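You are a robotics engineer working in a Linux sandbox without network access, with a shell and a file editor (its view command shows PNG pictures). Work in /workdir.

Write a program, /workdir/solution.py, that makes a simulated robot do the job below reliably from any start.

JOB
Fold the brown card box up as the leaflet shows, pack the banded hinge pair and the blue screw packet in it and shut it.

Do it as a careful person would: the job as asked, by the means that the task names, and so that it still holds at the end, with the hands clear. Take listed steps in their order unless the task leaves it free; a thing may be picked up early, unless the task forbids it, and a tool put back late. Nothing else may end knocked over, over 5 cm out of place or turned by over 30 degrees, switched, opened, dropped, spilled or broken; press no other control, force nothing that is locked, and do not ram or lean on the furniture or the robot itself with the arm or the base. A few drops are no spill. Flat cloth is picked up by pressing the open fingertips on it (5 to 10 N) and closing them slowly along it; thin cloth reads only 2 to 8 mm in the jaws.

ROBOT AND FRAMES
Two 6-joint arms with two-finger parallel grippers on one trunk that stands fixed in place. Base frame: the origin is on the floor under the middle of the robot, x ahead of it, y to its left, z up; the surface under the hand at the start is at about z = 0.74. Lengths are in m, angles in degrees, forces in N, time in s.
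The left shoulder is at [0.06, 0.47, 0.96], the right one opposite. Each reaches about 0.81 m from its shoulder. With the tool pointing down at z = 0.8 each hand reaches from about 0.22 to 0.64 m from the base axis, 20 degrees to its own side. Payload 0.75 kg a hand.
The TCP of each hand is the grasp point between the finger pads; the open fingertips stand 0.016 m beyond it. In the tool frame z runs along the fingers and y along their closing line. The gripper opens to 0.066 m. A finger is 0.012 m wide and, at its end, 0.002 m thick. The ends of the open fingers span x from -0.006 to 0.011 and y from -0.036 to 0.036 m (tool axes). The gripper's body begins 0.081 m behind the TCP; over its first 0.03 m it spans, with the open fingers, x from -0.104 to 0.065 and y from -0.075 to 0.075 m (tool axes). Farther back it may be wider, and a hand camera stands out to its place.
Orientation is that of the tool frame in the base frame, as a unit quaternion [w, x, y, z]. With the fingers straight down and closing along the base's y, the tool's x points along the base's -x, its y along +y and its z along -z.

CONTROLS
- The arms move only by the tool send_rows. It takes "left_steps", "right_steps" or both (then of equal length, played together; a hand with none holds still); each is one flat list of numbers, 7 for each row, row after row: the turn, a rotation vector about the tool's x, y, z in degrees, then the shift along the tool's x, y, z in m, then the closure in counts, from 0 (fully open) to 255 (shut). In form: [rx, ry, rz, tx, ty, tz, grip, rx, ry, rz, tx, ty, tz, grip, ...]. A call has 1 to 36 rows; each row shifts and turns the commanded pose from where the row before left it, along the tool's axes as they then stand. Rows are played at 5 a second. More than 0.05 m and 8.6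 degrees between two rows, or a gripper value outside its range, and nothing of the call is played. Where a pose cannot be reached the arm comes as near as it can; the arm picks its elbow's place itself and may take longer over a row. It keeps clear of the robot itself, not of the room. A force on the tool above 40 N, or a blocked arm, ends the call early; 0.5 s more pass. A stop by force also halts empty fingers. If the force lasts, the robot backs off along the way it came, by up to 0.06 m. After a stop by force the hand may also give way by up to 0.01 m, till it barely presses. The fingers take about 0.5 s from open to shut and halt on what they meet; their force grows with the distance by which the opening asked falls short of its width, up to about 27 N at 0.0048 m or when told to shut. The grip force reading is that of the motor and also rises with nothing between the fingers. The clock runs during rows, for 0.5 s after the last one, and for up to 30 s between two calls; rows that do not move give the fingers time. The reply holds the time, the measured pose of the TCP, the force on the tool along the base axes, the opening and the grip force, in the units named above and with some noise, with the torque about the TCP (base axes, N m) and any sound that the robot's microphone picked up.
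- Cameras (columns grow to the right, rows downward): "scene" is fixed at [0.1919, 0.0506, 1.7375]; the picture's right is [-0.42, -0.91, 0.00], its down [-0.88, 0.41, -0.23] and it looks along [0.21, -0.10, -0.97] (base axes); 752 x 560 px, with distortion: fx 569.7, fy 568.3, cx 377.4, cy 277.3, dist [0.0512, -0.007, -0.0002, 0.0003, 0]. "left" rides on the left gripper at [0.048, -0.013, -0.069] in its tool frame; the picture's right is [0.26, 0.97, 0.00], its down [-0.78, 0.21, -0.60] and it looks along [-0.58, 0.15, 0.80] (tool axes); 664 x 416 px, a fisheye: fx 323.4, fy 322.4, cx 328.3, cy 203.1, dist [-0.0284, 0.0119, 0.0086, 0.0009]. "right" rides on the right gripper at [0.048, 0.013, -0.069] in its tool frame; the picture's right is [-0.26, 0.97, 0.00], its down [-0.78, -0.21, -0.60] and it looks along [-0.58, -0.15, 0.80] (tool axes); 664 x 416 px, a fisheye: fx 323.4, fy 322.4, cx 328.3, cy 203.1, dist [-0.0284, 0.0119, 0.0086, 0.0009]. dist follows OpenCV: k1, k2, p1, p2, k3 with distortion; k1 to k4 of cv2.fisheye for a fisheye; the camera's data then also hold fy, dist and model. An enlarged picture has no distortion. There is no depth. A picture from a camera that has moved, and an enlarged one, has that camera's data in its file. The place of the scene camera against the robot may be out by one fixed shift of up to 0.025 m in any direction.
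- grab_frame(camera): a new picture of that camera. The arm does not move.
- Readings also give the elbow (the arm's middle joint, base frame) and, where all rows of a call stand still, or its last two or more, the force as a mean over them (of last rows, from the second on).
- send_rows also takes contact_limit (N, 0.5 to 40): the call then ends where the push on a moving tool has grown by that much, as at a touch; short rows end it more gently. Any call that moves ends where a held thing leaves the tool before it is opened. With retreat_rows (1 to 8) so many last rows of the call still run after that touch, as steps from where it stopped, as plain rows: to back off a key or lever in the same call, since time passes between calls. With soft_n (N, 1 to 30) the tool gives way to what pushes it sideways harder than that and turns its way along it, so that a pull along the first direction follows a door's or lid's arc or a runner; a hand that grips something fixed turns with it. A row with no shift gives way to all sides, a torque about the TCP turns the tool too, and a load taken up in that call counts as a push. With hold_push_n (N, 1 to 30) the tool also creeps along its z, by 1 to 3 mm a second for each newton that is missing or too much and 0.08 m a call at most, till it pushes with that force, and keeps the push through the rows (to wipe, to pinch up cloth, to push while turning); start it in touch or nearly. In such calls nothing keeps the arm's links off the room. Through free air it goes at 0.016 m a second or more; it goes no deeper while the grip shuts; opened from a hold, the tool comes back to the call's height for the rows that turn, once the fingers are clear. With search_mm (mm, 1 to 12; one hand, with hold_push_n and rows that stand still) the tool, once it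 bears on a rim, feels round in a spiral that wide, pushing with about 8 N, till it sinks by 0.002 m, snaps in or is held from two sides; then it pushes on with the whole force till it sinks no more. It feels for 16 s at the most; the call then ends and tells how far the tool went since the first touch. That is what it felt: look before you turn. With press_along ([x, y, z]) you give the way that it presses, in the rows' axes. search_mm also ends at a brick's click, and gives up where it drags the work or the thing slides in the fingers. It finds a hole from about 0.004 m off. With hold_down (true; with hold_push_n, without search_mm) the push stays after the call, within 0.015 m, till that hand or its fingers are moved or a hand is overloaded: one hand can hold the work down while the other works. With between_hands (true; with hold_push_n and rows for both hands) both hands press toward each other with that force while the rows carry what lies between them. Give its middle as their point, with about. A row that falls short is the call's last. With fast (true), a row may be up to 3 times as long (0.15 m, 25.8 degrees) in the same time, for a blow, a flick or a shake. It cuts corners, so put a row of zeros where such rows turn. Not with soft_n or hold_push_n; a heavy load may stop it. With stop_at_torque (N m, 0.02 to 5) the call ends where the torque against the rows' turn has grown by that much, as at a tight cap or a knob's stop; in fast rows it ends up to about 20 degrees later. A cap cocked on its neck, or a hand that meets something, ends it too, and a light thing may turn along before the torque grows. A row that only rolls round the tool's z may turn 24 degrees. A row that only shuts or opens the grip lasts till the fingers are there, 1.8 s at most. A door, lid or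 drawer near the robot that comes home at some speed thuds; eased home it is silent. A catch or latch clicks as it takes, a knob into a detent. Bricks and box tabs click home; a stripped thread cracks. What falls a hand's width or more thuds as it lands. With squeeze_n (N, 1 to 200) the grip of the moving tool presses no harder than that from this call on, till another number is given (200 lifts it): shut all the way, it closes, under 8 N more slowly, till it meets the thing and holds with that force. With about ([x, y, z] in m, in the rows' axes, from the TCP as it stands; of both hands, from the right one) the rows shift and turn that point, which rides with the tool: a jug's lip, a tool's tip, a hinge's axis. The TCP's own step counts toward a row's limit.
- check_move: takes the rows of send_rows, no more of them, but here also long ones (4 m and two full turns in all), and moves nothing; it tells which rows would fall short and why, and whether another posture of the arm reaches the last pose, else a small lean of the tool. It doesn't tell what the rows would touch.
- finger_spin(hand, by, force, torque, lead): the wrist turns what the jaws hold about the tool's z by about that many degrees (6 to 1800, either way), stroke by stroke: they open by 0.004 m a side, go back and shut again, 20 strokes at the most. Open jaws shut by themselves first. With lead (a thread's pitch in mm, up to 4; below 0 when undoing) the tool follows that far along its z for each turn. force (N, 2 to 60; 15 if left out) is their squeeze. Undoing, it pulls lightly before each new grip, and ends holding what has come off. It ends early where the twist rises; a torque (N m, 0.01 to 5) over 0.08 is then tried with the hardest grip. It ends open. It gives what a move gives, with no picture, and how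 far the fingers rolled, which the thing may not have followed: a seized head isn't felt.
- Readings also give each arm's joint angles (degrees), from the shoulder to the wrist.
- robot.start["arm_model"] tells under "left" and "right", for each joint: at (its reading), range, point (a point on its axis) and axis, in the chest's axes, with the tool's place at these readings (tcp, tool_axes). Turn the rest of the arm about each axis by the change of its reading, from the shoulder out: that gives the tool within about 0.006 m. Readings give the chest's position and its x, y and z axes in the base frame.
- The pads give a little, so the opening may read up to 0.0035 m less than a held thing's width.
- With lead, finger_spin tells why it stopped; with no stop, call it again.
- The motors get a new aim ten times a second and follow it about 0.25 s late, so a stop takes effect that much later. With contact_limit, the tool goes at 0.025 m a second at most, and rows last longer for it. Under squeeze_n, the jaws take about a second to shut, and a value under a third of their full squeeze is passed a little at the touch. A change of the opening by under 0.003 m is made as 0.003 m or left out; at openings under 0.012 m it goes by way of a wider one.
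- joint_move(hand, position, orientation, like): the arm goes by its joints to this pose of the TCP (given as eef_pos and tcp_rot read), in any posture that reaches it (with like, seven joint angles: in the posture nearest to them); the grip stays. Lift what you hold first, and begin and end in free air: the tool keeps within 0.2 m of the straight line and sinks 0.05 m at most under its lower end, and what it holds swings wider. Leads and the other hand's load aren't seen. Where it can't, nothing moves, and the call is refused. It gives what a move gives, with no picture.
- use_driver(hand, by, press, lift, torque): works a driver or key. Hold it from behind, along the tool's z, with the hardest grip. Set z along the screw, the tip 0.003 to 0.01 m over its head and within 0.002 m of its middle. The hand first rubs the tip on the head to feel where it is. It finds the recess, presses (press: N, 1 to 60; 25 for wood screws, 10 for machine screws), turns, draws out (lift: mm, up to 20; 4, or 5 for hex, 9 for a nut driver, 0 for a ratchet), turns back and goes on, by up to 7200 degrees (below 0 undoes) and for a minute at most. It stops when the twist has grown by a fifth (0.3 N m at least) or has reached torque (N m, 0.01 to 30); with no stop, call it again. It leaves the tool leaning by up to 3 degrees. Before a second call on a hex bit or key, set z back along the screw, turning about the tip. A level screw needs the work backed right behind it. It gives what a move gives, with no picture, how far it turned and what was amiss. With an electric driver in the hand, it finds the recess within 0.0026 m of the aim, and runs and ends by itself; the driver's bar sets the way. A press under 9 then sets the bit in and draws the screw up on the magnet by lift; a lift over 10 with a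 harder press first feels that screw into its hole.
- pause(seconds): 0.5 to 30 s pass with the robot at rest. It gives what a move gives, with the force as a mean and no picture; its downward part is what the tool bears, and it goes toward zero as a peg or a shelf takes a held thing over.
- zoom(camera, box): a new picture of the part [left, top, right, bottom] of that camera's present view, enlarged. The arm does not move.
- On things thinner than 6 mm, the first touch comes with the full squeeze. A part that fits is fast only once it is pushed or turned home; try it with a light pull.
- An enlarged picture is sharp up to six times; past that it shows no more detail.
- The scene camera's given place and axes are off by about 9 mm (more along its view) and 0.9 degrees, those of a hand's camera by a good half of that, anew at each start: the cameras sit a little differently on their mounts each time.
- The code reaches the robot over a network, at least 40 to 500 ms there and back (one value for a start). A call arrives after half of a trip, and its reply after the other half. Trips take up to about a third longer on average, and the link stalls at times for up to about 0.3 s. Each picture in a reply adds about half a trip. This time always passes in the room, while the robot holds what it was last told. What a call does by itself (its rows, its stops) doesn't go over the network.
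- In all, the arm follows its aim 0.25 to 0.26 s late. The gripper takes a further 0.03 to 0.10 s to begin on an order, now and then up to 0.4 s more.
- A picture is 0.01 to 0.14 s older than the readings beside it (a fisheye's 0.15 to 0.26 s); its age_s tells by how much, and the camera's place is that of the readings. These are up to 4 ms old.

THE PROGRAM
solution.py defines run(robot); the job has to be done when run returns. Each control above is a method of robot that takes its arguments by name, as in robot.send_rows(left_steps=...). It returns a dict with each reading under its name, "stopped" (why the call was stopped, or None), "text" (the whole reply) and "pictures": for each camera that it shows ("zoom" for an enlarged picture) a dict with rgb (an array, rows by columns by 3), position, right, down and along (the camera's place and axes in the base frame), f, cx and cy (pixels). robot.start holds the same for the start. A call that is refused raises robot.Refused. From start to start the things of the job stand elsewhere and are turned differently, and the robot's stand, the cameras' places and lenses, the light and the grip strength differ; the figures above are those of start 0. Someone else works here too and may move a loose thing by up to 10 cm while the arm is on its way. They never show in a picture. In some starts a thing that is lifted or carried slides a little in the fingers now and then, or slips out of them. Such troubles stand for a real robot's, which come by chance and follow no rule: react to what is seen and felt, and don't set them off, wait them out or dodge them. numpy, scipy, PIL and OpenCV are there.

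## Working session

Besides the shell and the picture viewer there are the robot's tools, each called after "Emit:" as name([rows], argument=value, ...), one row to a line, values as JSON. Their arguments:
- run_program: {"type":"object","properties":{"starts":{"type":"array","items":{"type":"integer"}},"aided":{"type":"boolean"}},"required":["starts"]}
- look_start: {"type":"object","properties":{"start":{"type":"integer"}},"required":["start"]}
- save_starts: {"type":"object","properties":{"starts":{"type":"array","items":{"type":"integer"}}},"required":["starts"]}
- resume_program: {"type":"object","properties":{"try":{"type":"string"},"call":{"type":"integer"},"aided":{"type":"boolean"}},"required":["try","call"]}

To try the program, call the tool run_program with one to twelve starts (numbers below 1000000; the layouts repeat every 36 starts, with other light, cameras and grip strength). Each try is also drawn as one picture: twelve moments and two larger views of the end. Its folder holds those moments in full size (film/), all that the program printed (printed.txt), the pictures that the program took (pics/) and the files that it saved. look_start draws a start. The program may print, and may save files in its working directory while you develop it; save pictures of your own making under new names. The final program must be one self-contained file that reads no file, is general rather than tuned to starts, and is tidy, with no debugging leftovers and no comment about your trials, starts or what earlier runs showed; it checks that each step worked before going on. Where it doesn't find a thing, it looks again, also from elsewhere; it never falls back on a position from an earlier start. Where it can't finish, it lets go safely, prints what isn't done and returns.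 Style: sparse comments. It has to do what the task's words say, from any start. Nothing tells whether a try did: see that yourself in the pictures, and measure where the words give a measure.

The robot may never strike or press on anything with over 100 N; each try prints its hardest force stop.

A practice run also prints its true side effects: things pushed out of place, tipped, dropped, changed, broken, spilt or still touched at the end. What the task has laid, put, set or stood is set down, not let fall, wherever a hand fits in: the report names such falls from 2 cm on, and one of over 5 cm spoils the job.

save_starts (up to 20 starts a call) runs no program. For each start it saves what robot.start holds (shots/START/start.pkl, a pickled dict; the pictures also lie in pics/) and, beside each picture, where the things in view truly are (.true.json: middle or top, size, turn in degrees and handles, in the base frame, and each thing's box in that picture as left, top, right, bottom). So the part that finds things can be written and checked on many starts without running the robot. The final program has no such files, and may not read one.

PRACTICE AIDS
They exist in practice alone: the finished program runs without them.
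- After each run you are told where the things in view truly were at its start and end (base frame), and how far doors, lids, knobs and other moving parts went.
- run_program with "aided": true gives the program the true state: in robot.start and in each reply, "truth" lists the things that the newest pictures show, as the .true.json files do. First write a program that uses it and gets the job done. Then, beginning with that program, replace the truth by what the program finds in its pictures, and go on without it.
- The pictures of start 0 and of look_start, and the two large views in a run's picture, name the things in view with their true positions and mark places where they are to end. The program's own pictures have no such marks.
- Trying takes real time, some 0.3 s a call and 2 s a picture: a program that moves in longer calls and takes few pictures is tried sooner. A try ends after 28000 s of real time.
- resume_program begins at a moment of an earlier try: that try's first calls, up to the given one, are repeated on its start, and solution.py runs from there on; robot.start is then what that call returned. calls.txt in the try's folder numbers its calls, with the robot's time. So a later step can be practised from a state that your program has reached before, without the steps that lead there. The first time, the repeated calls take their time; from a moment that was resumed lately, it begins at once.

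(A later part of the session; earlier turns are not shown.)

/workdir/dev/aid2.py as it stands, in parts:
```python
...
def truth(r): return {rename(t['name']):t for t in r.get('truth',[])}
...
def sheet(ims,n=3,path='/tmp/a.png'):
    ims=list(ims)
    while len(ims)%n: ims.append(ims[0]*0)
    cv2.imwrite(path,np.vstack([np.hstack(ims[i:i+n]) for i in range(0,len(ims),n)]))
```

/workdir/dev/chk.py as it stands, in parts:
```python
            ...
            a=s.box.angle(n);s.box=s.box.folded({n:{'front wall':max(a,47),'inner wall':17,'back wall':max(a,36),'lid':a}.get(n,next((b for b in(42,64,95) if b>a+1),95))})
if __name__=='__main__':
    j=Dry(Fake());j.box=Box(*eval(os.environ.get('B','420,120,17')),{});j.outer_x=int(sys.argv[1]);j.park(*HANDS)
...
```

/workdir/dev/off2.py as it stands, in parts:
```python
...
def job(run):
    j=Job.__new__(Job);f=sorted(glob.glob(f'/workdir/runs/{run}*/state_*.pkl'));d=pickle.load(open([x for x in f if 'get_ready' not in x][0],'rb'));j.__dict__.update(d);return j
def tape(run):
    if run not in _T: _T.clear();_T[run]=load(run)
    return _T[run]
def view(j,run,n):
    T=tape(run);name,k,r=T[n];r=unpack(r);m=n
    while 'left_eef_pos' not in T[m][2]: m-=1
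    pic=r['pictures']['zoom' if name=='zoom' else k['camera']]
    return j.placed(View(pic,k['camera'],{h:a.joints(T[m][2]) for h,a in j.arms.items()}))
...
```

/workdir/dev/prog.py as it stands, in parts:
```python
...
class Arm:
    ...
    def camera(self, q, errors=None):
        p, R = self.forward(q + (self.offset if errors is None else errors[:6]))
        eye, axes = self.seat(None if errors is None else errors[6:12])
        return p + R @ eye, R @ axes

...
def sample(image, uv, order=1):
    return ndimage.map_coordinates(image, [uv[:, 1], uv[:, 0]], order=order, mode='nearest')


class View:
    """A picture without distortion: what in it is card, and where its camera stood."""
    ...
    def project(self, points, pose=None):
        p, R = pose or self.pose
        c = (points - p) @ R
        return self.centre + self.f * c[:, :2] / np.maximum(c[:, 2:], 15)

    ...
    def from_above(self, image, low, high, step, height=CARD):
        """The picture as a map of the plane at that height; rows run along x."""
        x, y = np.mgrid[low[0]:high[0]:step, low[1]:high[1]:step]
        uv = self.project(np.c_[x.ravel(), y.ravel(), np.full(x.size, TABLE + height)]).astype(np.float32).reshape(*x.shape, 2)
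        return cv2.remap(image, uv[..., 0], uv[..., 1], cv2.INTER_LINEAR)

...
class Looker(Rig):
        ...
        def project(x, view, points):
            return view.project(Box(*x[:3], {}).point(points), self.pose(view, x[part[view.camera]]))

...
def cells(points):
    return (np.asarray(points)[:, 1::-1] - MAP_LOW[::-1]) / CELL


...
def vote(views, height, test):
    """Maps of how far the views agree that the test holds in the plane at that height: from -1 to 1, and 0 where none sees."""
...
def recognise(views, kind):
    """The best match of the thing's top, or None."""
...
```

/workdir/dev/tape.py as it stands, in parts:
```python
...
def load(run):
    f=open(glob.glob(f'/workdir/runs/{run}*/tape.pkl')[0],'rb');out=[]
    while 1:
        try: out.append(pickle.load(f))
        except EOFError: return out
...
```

```bash
cd /workdir/dev; sed -n '/## pack/,$p' ../runs/057_start8/log.txt | head -12 | cut -c1-150; sed -n '/## clear_way/,/## raise_sides/p' ../runs/057_start26/log.txt | grep -v scan | cut -c1-150; sed -n '/## pack/,$p' ../runs/057_start26/log.txt | head -9 | cut -c1-150;  sed -n '/## clear_way/,/## raise_sides/p' ../runs/057_start11/log.txt | grep -v scan | cut -c1-150
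```

```text
## pack 635 t1682
636 look/st |l e[1,-1,2] F[-2,0,-1] w66/0 |r e[0,1,0] F[2,3,1] w66/0 @345,52,6.8
LOOK 639 t1685 [2.  1.1 0.1]  agree 0.80
640 find/st |r e[2,0,0] F[1,1,0] w66/0 @345,52,7.0
FIND 641 hinge [ 386. -218.   12.] [-8. -2.] 0 z749 tilt0
CARRY to [344.9  31.5   6.8] clear -28 from 37
642 pick/st |r e[1,-1,0] F[-3,-2,1] w66/0 |l e[0,0,0] F[2,0,2] w66/0 @345,52,7.0
ATTEMPT the hinge pair has been moved
644 back_out/mo |r e[1,0,0] F[-3,-2,0] w66/0 @345,52,7.0
645 back_out/mo |r e[1,0,1] F[0,0,-3] w66/0 @345,52,7.0
646 back_out/mo |r e[0,0,1] F[0,0,-3] w66/0 @345,52,7.0
647 look/st |l e[2,-1,0] F[-2,0,-1] w66/0 |r e[1,1,1] F[3,3,2] w66/0 @345,52,6.8
## clear_way 46 t141
MAP 56 hinge [378.5 -60.5 172. ] [5.5 3.5] 2 z749 tilt0
MAP 56 screw [ 501.5 -113.     2. ] [4.5 3. ] 0 z751 tilt0
57 find/st |r e[-1,-2,1] F[0,0,2] w66/0 @408,163,-37.0
FIND 58 hinge [374. -62. 170.] [1. 2.] 0 z749 tilt0
CARRY to [372 -88   0] clear 37 from 37
59 pick/st |r e[2,1,1] F[-4,-5,1] w66/0 |l e[0,0,0] F[0,0,2] w66/0 @408,163,-36.6
61 pick/mo |r e[0,-1,-1] F[0,2,1] w66/0 @408,163,-36.6
62 pick/mo |r e[3,4,14] F[-4,-4,16] w66/0 @408,163,-36.6
ATTEMPT a finger has landed on something
63 back_out/mo |r e[3,4,14] F[-3,-4,18] w66/0 @408,163,-36.6
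64 back_out/mo |r e[0,-1,-1] F[0,0,-3] w66/0 @408,163,-36.6
65 back_out/mo |r e[1,0,0] F[0,1,-2] w66/0 @408,163,-36.6
66 find/st |r e[0,-1,-2] F[2,5,0] w66/0 @408,163,-37.0
FIND 67 hinge [375.5 -62.  170. ] [2.5 1. ] 0 z749 tilt0
68 find/st |r e[-1,1,2] F[1,0,-2] w66/0 @408,163,-37.0
FIND 69 hinge [375.5 -62.  172. ] [2.5 1. ] 2 z749 tilt0
CARRY to [372 -88   0] clear 37 from 37
70 pick/st |r e[1,1,3] F[-2,-3,0] w66/0 |l e[0,0,-1] F[-2,0,-1] w66/0 @408,163,-36.6
ATTEMPT the hinge pair has been moved
72 back_out/mo |r e[0,0,0] F[-2,-2,1] w66/0 @408,163,-36.6
73 back_out/mo |r e[1,-2,-2] F[0,1,-2] w66/0 @408,163,-36.6
74 back_out/mo |r e[2,-2,-2] F[0,1,-2] w66/0 @408,163,-36.6
75 find/st |r e[-1,0,-2] F[3,4,0] w66/0 @408,163,-37.0
FIND 76 hinge [374. -62. 170.] [1. 1.] 0 z749 tilt0
77 find/st |r e[0,0,0] F[3,5,-1] w66/0 @408,163,-37.0
FIND 78 hinge [375.5 -62.  172. ] [2.5 1. ] 2 z749 tilt0
CARRY to [372 -88   0] clear 37 from 37
79 pick/st |r e[0,1,1] F[-4,-5,1] w66/0 |l e[1,0,-1] F[2,0,1] w66/0 @408,163,-36.6
81 pick/mo |r e[-2,-3,-2] F[-2,-2,1] w66/0 @408,163,-36.6
82 pick/mo |r e[4,4,5] F[0,-2,2] w66/0 @408,163,-36.6
83 pick/mo |r e[4,5,4] F[-2,-4,6] w43/33 @408,163,-36.6
PICK moved [12. -9.] off [-12.4  -4.6]
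84 carry/mo |r e[0,0,-5] F[0,0,-5] w43/32 @408,163,-36.6
85 carry/mo |r e[0,-1,1] F[4,4,-5] w43/32 @408,163,-36.6
86 carry/mo |r e[1,1,1] F[-3,-3,-3] w43/32 @408,163,-36.6
87 carry/mo |r e[-3,-1,0] F[-3,-3,-3] w43/32 @408,163,-36.6
88 carry/mo |r e[-1,1,4] F[-5,-5,12] w43/33 @408,163,-36.6
89 carry/mo |r e[1,1,0] F[-1,-2,2] w54/0 @408,163,-36.6
90 carry/mo |r e[3,2,3] F[1,0,-3] w54/0 @408,163,-36.6
91 find/st |r e[0,1,2] F[3,3,0] w66/0 @408,163,-37.0
FIND 92 hinge [353.  -87.5   0. ] [3.  0.5] 2 z749 tilt0
## raise_sides 92 t238
## pack 718 t1872
719 look/st |l e[-1,0,-1] F[4,1,0] w66/0 |r e[1,1,0] F[3,2,0] w66/0 @326,50,2.0
LOOK 722 t1875 [ 1.2 -0.   0.5]  agree 0.67
723 find/st |r e[0,2,1] F[-2,-4,-1] w66/0 @326,50,2.0
FIND 724 hinge [353. -86.   0.] [3. 2.] 2 z749 tilt0
CARRY to [331.8  30.3   2.8] clear -28 from 25
725 pick/st |r e[0,-1,-1] F[-3,-4,1] w66/0 |l e[-1,0,0] F[3,1,1] w66/0 @326,50,2.0
ATTEMPT the hinge pair has been moved
727 back_out/mo |r e[1,1,0] F[-2,-3,1] w66/0 @326,50,2.0
## clear_way 46 t144
MAP 56 hinge [372.5 -26.  106. ] [3.5 4. ] 1 z749 tilt0
MAP 56 screw [581.  -57.5  92. ] [-3.   4.5] 1 z751 tilt0
57 find/st |r e[0,2,0] F[-3,-3,0] w66/0 @435,248,-7.0
FIND 58 hinge [372.5 -27.5 106. ] [3.5 2.5] 1 z749 tilt0
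CARRY to [372 -88   0] clear 22 from 37
59 pick/st |r e[0,0,1] F[-4,-4,1] w66/0 |l e[1,0,3] F[2,1,2] w66/0 @434,248,-7.0
61 pick/mo |r e[0,0,0] F[1,2,1] w66/0 @434,248,-7.0
62 pick/mo |r e[-2,-1,-3] F[-2,-2,2] w66/0 @434,248,-7.0
63 pick/mo |r e[-2,0,-4] F[-3,-3,3] w0/19 @434,248,-7.0
ATTEMPT the hinge pair is not in the grip
64 back_out/mo |r e[-3,-1,-3] F[-4,-3,6] w11/0 @434,248,-7.0
65 back_out/mo |r e[-1,3,-2] F[0,0,-2] w12/0 @434,248,-7.0
66 back_out/mo |r e[-1,2,-1] F[0,1,-2] w12/0 @434,248,-7.0
67 find/st |r e[1,1,0] F[3,3,0] w66/0 @435,248,-7.0
69 find/st |r e[0,0,-1] F[-3,-4,-1] w66/0 @434,248,-7.0
FIND 70 hinge [443.  -15.5 106. ] [5.  2.5] 0 z749 tilt0
71 find/st |r e[0,-1,0] F[4,5,1] w66/0 @434,248,-7.0
FIND 72 hinge [443.  -15.5 106. ] [5.  2.5] 0 z749 tilt0
DRAG to [428 -32 106] tool z [ 0.1  0.1 -1. ] clear 37 37 right
73 drag/sw |l e[0,0,1] F[0,0,2] w66/0 @434,248,-7.0
74 drag/sw |r e[-2,-2,-2] F[-5,-6,0] w16/0 |l e[0,0,-1] F[0,0,2] w66/0 @434,248,-7.0
75 drag/mo |r e[1,1,1] F[0,0,1] w16/0 @434,248,-7.0
76 drag/mo |r e[0,-1,-1] F[2,3,12] w16/1 @434,248,-7.0
77 drag/mo |r e[1,0,-1] F[7,6,11] w16/0 @434,248,-7.0
78 drag/mo |r e[2,0,-1] F[6,6,13] w16/0 @434,248,-7.0
79 drag/mo |r e[-1,0,0] F[0,0,-2] w16/0 @434,248,-7.0
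80 drag/sw |r e[2,-1,-1] F[3,1,0] w66/0 @434,248,-7.5
81 find/st |r e[-2,1,1] F[-2,-4,-1] w66/0 @435,248,-7.0
FIND 82 hinge [438.5 -18.5 106. ] [4.5 3.5] 0 z749 tilt0
83 find/st |r e[-1,2,0] F[-3,-4,-1] w66/0 @434,248,-7.0
FIND 84 hinge [438.5 -20.  106. ] [4.5 2. ] 0 z749 tilt0
DRAG to [428 -32 106] tool z [ 0.  0. -1.] clear 37 37 right
85 drag/sw |l e[0,0,-1] F[-1,-1,-2] w66/0 @434,248,-7.0
86 drag/sw |r e[0,-1,-1] F[-6,-7,-1] w16/0 |l e[0,0,0] F[0,0,0] w66/0 @434,248,-7.0
87 drag/mo |r e[0,-1,-1] F[1,1,1] w16/0 @434,248,-7.0
88 drag/mo |r e[-1,-1,-1] F[3,2,13] w16/1 @434,248,-7.0
89 drag/mo |r e[1,2,-1] F[6,6,11] w16/0 @434,248,-7.0
90 drag/mo |r e[-1,2,0] F[-1,0,8] w16/0 @434,248,-7.0
91 drag/mo |r e[-1,1,1] F[0,-1,-2] w16/0 @434,248,-7.0
92 drag/sw |r e[-2,0,-1] F[3,3,1] w66/0 @434,248,-7.5
93 find/st |r e[-2,-1,-3] F[-3,-5,-1] w66/0 @435,248,-7.0
FIND 94 hinge [435.5 -24.5 106. ] [5.5 1.5] 1 z749 tilt0
## raise_sides 94 t245
```

```bash
cd /workdir/dev; cat t20.py; cat > t26.py <<'E'
from off2 import *
ims=[]
for a in sys.argv[1:]:
    run,n=a.split(':');j=job(run);v=view(j,run,int(n));it=recognise([v],HINGE);print(a,it and np.array(it[1:]))
    M=vote([v],14,looks_banded);T=tape(run);t=[truth(T[i][2]).get('banded hinge pair') for i in range(int(n),0,-1)];t=next(x for x in t if x);c=cells(np.array([t['centre']])*1000)[0].astype(int);print('  true',np.array(t['centre'][:2])*1000,t['yaw'])
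    im=np.clip(v.rgb,0,255).astype(np.uint8)[...,::-1].copy();top=v.from_above(im,MAP_LOW,MAP_HIGH,CELL,14)
    m=np.uint8(np.dstack([M[0],M[1],M[1]])*127+128);crop=lambda x:cv2.resize(np.pad(x,((70,70),(70,70),(0,0)))[c[1]:c[1]+140,c[0]:c[0]+140][::-1,::-1],(280,280))
    ims.append(np.hstack([cv2.resize(im,(416,280)),crop(top),crop(m)]))
sheet(ims,2)
E
python t26.py 057_start8:641 057_start8:643 057_start26:60 057_start26:71 057_start26:80 057_start26:726
```

```text
from off2 import *
import time;ims=[]
for run in sys.argv[1:]:
    j=job(run);T=tape(run);L=open(glob.glob(f'/workdir/runs/{run}*/log.txt')[0]).read().split('\n');n=int([l for l in L if l.startswith('MAP')][0].split()[1])
    V=[view(j,run,i) for i in range(n-8,n+1) if T[i][0]=='grab_frame'];j.scan=lambda:V;j.box=Box(*pickle.load(open(glob.glob(f'/workdir/runs/{run}*/state_clear_way.pkl')[0],'rb'))['box'])
    j.attempt=lambda f:f();j.find=lambda k:j.items[k]
    def carry(item,goal,down): print(' carry',item.kind.name,np.array(item[1:]),np.array(goal[1:]),'clear %.0f from %.0f'%(j.clearance(down),j.clearance(j.grasp(item))));j.items[item.kind]=goal
    def drag(h,goal,W): a,b=W[0],W[-1];print(' drag',goal.kind.name,a.tip,np.array(goal[1:]),a.R[:,2],'clear %.0f %.0f'%(j.clearance(a,h),j.clearance(b,h)),h);j.items[goal.kind]=goal
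    j.map_table();ims.append(plot_map(j));j.carry,j.drag=carry,drag;t=time.time();print(run)
    try:
        j.clear_way();j.box=Box(338,52,2,{**LOCKED,'far side':90,'near side':90,'back wall':33,'near wing':95,'far wing':95,**{n:90 for n in PANELS if 'ear' in n}});print(' pack')
        for k in(HINGE,PACKET):
            while not j.grasp(j.items[k]): j.shift(j.items[k],j.under_box(j.box))
            print(' ',k.name,'clear %.0f'%j.clearance(j.grasp(j.items[k])));j.items[k]=Item(k,338,40,0)
    except Failed as e: print(' FAILED',e)
    print(' %.0fs'%(time.time()-t))
sheet(ims)
057_start8:641 [ 386. -218.   12.]
  true [ 394. -216.] -168.0
057_start8:643 None
  true [ 394. -216.] -168.0
057_start26:60 [384.5 -72.5  18. ]
  true [373. -64.] 170.0
057_start26:71 [387.5 -72.5  20. ]
  true [373. -63.] 170.0
057_start26:80 [387.5 -71.   18. ]
  true [373. -63.] 170.0
057_start26:726 None
  true [350. -88.] 178.0
```

View /tmp/a.png

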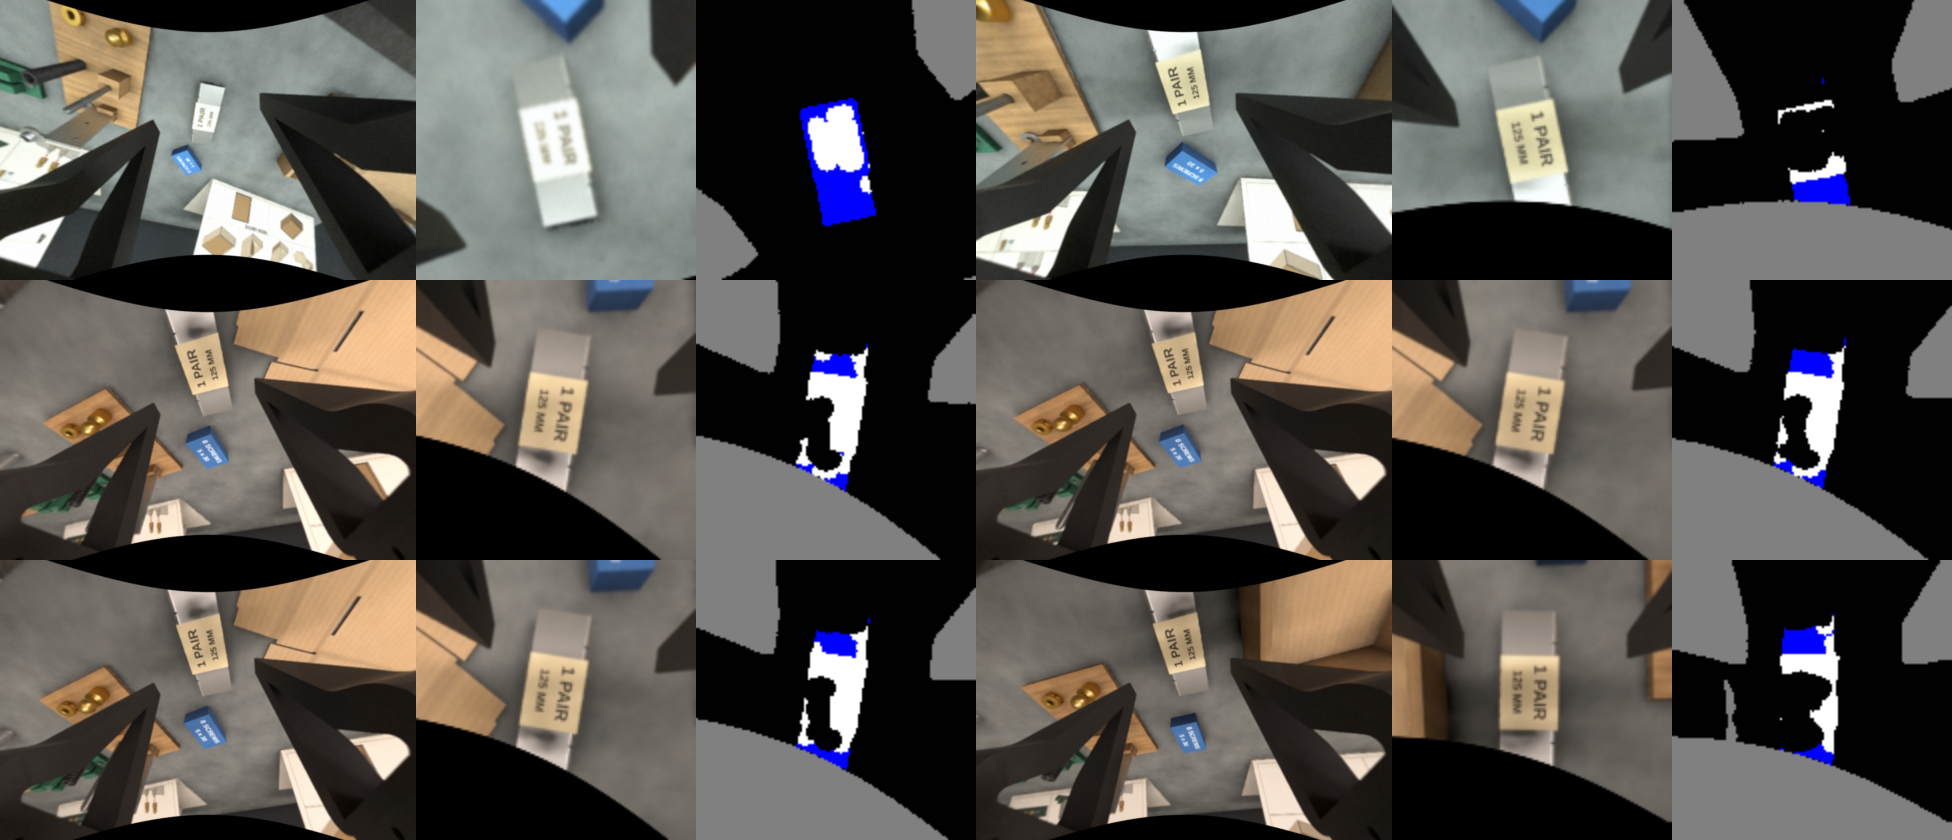

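```bash
cd /workdir/dev; cat > t27.py <<'E'
"""Collects the views in which the things were looked for."""
from off2 import *
import re
out=[]
for d in sorted(glob.glob('/workdir/runs/05[237]_*')):
    run=d.split('/')[-1]
    try: j=job(run);T=tape(run);L=open(d+'/log.txt').read().split('\n');bias=j.bias
    except Exception as e: continue
    cnt={}
    for l in L:
        m=re.match(r'(\d+) (scan|find|pick)/st',l)
        if not m: continue
        n=int(m[1]);tag=m[2];tt={}
        if T[n+1][0]!='grab_frame': continue
        for i in range(max(n-400,0),n+2): tt.update(truth(T[i][2]))
        its={k:(*(np.array(tt[nm]['centre'][:2])*1000+bias[:2]),tt[nm]['yaw']+90,tt[nm]['centre'][2]*1000) for k,nm in(('h','banded hinge pair'),('p','blue screw packet')) if nm in tt}
        key=(tag,tuple(np.round(np.array(T[n][2]['right_eef_pos'])*100)),tuple(np.round(its['h'],-1)))
        if key in cnt: continue
        cnt[key]=1
        for i in (n+1,n+2)[:1+(tag=='scan')]: out.append((run,i,tag,its))
print(len(out),len({o[0] for o in out}));V=[]
for run,i,tag,its in out:
    j=job(run);v=view(j,run,i);V.append((run,i,tag,its,v.camera,v.pose,v.f,v.centre,v.size,np.uint8(np.clip(v.rgb,0,255)),v.warm.astype(np.float16),v.known))
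pickle.dump(V,open('/tmp/itemviews.pkl','wb'))
E
python t27.py; cat > t28.py <<'E'
from off2 import *
def load_views():
    out=[]
    for run,i,tag,its,cam,pose,f,centre,size,rgb,warm,known in pickle.load(open('/tmp/itemviews.pkl','rb')):
        v=View.__new__(View);v.__dict__.update(camera=cam,pose=pose,f=f,centre=centre,size=size,rgb=np.float32(rgb),warm=np.float32(warm),known=known);v.light=v.rgb.sum(2);out.append((run,i,tag,its,v))
    return out
if __name__=='__main__':
  seen=set()
  for run,i,tag,its,v in load_views():
    x,y,yaw,z=its['h'];P=lambda a,b,h:v.project(vec(x,y,TABLE+h)+vec(*product(a,b,[0]))@rz(yaw).T)
    def med(uv,q=50):
        ok=(sample(v.known,uv,0)>0)
        if ok.mean()<.5: return None
        C=np.array([sample(v.rgb[...,c],uv[ok]) for c in range(3)]).T;C=C[np.argsort(C.sum(1))];return C[int(len(C)*q/100)-2:int(len(C)*q/100)+3].mean(0)
    band,table=med(P(np.linspace(-26,26,14),np.linspace(-16,16,9),18),75),med(P(np.linspace(-60,60,14),(-45,-38,38,45),0))
    if band is None or table is None or (run,tag,v.camera) in seen or run[2]=='2': continue
    seen.add((run,tag,v.camera));ends=[med(P(s*np.linspace(38,56,6),np.linspace(-14,14,6),16)) for s in(1,-1)]
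    card=v.rgb[(v.warm>.16)&(v.known>0)];card=np.median(card,0) if len(card)>500 else None
    f=lambda c:'      -       ' if c is None else '%.2f %+.2f %+.2f'%(c[1]/table[1],np.log(c[0]/c[1]/(table[0]/table[1])),np.log(c[1]/c[2]/(table[1]/table[2])))
    print(run[2:].replace('_start','_').ljust(5),tag[:2],v.camera[0],int(table[1]),band.astype(int),f(band),'|',*['%.1f'%(e[1]/table[1]) if e is not None else '-' for e in ends],'|',f(card))
E
python t28.py
```

```text
206 16
3_11  sc r 119 [242 231 189] 1.93 +0.09 +0.18 | 0.9 1.0 | 1.05 +0.26 +0.31
3_11  sc s 92 [197 183 151] 1.99 +0.10 +0.19 | 0.9 1.0 | 1.10 +0.28 +0.34
3_11  fi r 115 [250 242 201] 2.10 +0.07 +0.17 | 1.0 1.1 | 1.01 +0.27 +0.35
3_11  pi r 118 [227 215 173] 1.81 +0.10 +0.19 | 0.8 0.9 |       -       
3_12  sc r 126 [251 235 183] 1.86 +0.07 +0.15 | 1.0 0.8 | 1.02 +0.27 +0.33
3_12  sc s 77 [183 168 130] 2.18 +0.10 +0.18 | 1.1 0.9 | 1.19 +0.28 +0.34
3_12  fi r 119 [247 234 184] 1.96 +0.05 +0.14 | 1.1 0.8 | 0.95 +0.27 +0.35
3_12  pi r 110 [219 199 149] 1.80 +0.08 +0.19 | 0.9 0.8 | 0.87 +0.29 +0.47
3_19  sc r 120 [249 246 198] 2.05 +0.09 +0.16 | 1.0 0.9 | 1.07 +0.27 +0.33
3_19  sc s 109 [234 223 176] 2.05 +0.08 +0.14 | 1.0 - | 0.97 +0.27 +0.36
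3_19  fi r 119 [242 239 190] 2.02 +0.09 +0.17 | 1.0 1.0 | 1.02 +0.30 +0.34
3_19  pi r 97 [190 187 147] 1.93 +0.10 +0.18 | 0.9 0.9 | 1.14 +0.30 +0.35
3_24  sc r 123 [222 216 178] 1.76 +0.06 +0.14 | - 0.8 | 0.97 +0.25 +0.34
3_24  sc s 93 [222 212 164] 2.27 +0.09 +0.17 | 0.9 1.0 | 1.09 +0.27 +0.32
3_24  fi r 105 [232 228 188] 2.17 +0.05 +0.12 | 0.9 0.9 | 1.02 +0.26 +0.35
3_24  pi r 97 [207 201 159] 2.06 +0.08 +0.16 | 0.8 0.8 | 0.68 +0.25 +0.37
3_27  sc r 136 [244 240 206] 1.76 +0.05 +0.09 | 0.9 1.0 | 0.97 +0.26 +0.33
3_27  sc s 113 [227 217 171] 1.91 +0.10 +0.18 | 0.9 1.0 | 0.94 +0.29 +0.34
3_27  fi r 148 [251 248 211] 1.68 +0.04 +0.10 | 0.7 1.0 | 0.96 +0.25 +0.35
3_27  pi r 159 [253 253 207] 1.59 +0.03 +0.14 | 0.7 1.0 |       -       
3_3   sc r 152 [253 252 217] 1.65 +0.02 +0.01 | 1.0 0.9 | 1.31 +0.18 +0.23
3_3   sc s 107 [228 209 155] 1.95 +0.07 +0.14 | 1.0 1.0 | 1.12 +0.26 +0.34
3_5   sc r 193 [253 253 220] 1.31 -0.21 -0.19 | 0.9 - | 0.68 +0.07 +0.09
3_5   sc s 120 [195 181 146] 1.51 -0.08 -0.05 | 1.0 0.7 | 0.74 +0.11 +0.12
3_8   sc r 163 [237 240 238] 1.48 +0.04 -0.02 | 1.0 1.0 | 0.96 +0.24 +0.32
3_8   sc s 150 [252 251 243] 1.67 +0.06 -0.02 | 1.0 - | 0.96 +0.25 +0.32
7_0   sc s 128 [250 237 192] 1.85 +0.05 +0.15 | 1.0 1.0 | 0.94 +0.26 +0.33
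7_0   sc r 162 [247 252 248] 1.55 +0.05 -0.02 | 1.0 1.1 | 0.92 +0.24 +0.32
7_0   fi r 186 [253 253 252] 1.36 +0.06 -0.02 | 0.9 1.1 | 0.91 +0.24 +0.34
7_0   pi r 158 [253 253 235] 1.60 +0.07 +0.05 | 1.0 1.0 | 0.60 +0.26 +0.34
7_1   sc r 162 [253 253 239] 1.56 +0.03 -0.00 | 1.0 1.0 | 1.27 +0.19 +0.26
7_1   sc s 141 [244 242 198] 1.72 +0.03 +0.09 | 0.9 1.0 | 1.01 +0.25 +0.34
7_1   fi r 165 [253 253 250] 1.54 +0.02 -0.07 | 1.0 1.0 | 0.91 +0.22 +0.31
7_1   pi r 142 [252 252 223] 1.77 +0.03 +0.05 | 1.0 0.9 | 0.83 +0.26 +0.29
7_11  sc r 119 [242 231 190] 1.94 +0.09 +0.17 | 0.9 1.0 | 1.05 +0.27 +0.31
7_11  sc s 92 [196 183 151] 1.99 +0.10 +0.19 | 0.9 1.0 | 1.10 +0.29 +0.33
7_11  fi r 115 [252 244 202] 2.12 +0.08 +0.18 | 1.0 1.1 | 1.01 +0.28 +0.35
7_11  pi r 114 [225 214 173] 1.88 +0.10 +0.19 | 0.8 1.0 |       -       
7_13  sc r 130 [253 252 213] 1.94 -0.01 +0.09 | 0.8 1.0 | 1.02 +0.25 +0.31
7_13  sc s 103 [229 220 177] 2.12 +0.08 +0.18 | 0.8 1.0 | 0.97 +0.26 +0.34
7_13  pi r 115 [253 245 199] 2.13 +0.03 +0.15 | 0.9 1.1 | 0.98 +0.28 +0.35
7_13  fi r 110 [253 238 186] 2.16 +0.07 +0.19 | 0.9 0.9 | 1.02 +0.29 +0.35
7_26  sc r 120 [245 221 179] 1.84 +0.05 +0.15 | 0.8 1.1 | 1.01 +0.26 +0.34
7_26  sc s 103 [222 205 162] 1.98 +0.09 +0.18 | 0.9 0.9 | 1.01 +0.27 +0.34
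7_26  fi r 127 [253 241 208] 1.89 +0.00 +0.08 | 0.9 1.0 | 0.95 +0.26 +0.34
7_26  pi r 120 [212 185 143] 1.54 +0.09 +0.19 | 0.8 1.0 | 1.08 +0.26 +0.35
7_31  sc r 132 [253 251 220] 1.90 +0.07 +0.14 | 1.0 1.0 | 1.03 +0.26 +0.31
7_31  sc s 97 [216 204 168] 2.10 +0.11 +0.20 | 1.0 1.0 | 1.02 +0.29 +0.34
7_31  fi r 109 [213 205 171] 1.87 +0.10 +0.18 | 0.9 1.0 | 1.04 +0.26 +0.31
7_31  pi r 107 [226 221 192] 2.06 +0.09 +0.16 | 1.0 1.1 |       -       
7_5   sc r 192 [253 253 218] 1.32 -0.21 -0.18 | 1.0 - | 0.69 +0.07 +0.08
7_5   sc s 120 [194 180 145] 1.50 -0.08 -0.04 | 1.0 0.7 | 0.74 +0.10 +0.12
7_8   sc r 163 [237 241 238] 1.48 +0.04 -0.01 | - 1.0 | 0.96 +0.24 +0.32
7_8   sc s 149 [252 252 243] 1.69 +0.06 -0.02 | 1.0 - | 0.97 +0.25 +0.32
7_8   fi r 165 [250 253 251] 1.53 +0.05 -0.02 | 1.0 1.0 | 0.94 +0.25 +0.33
7_8   pi r 146 [223 217 173] 1.49 +0.08 +0.20 | 0.8 0.9 | 1.02 +0.25 +0.33
```

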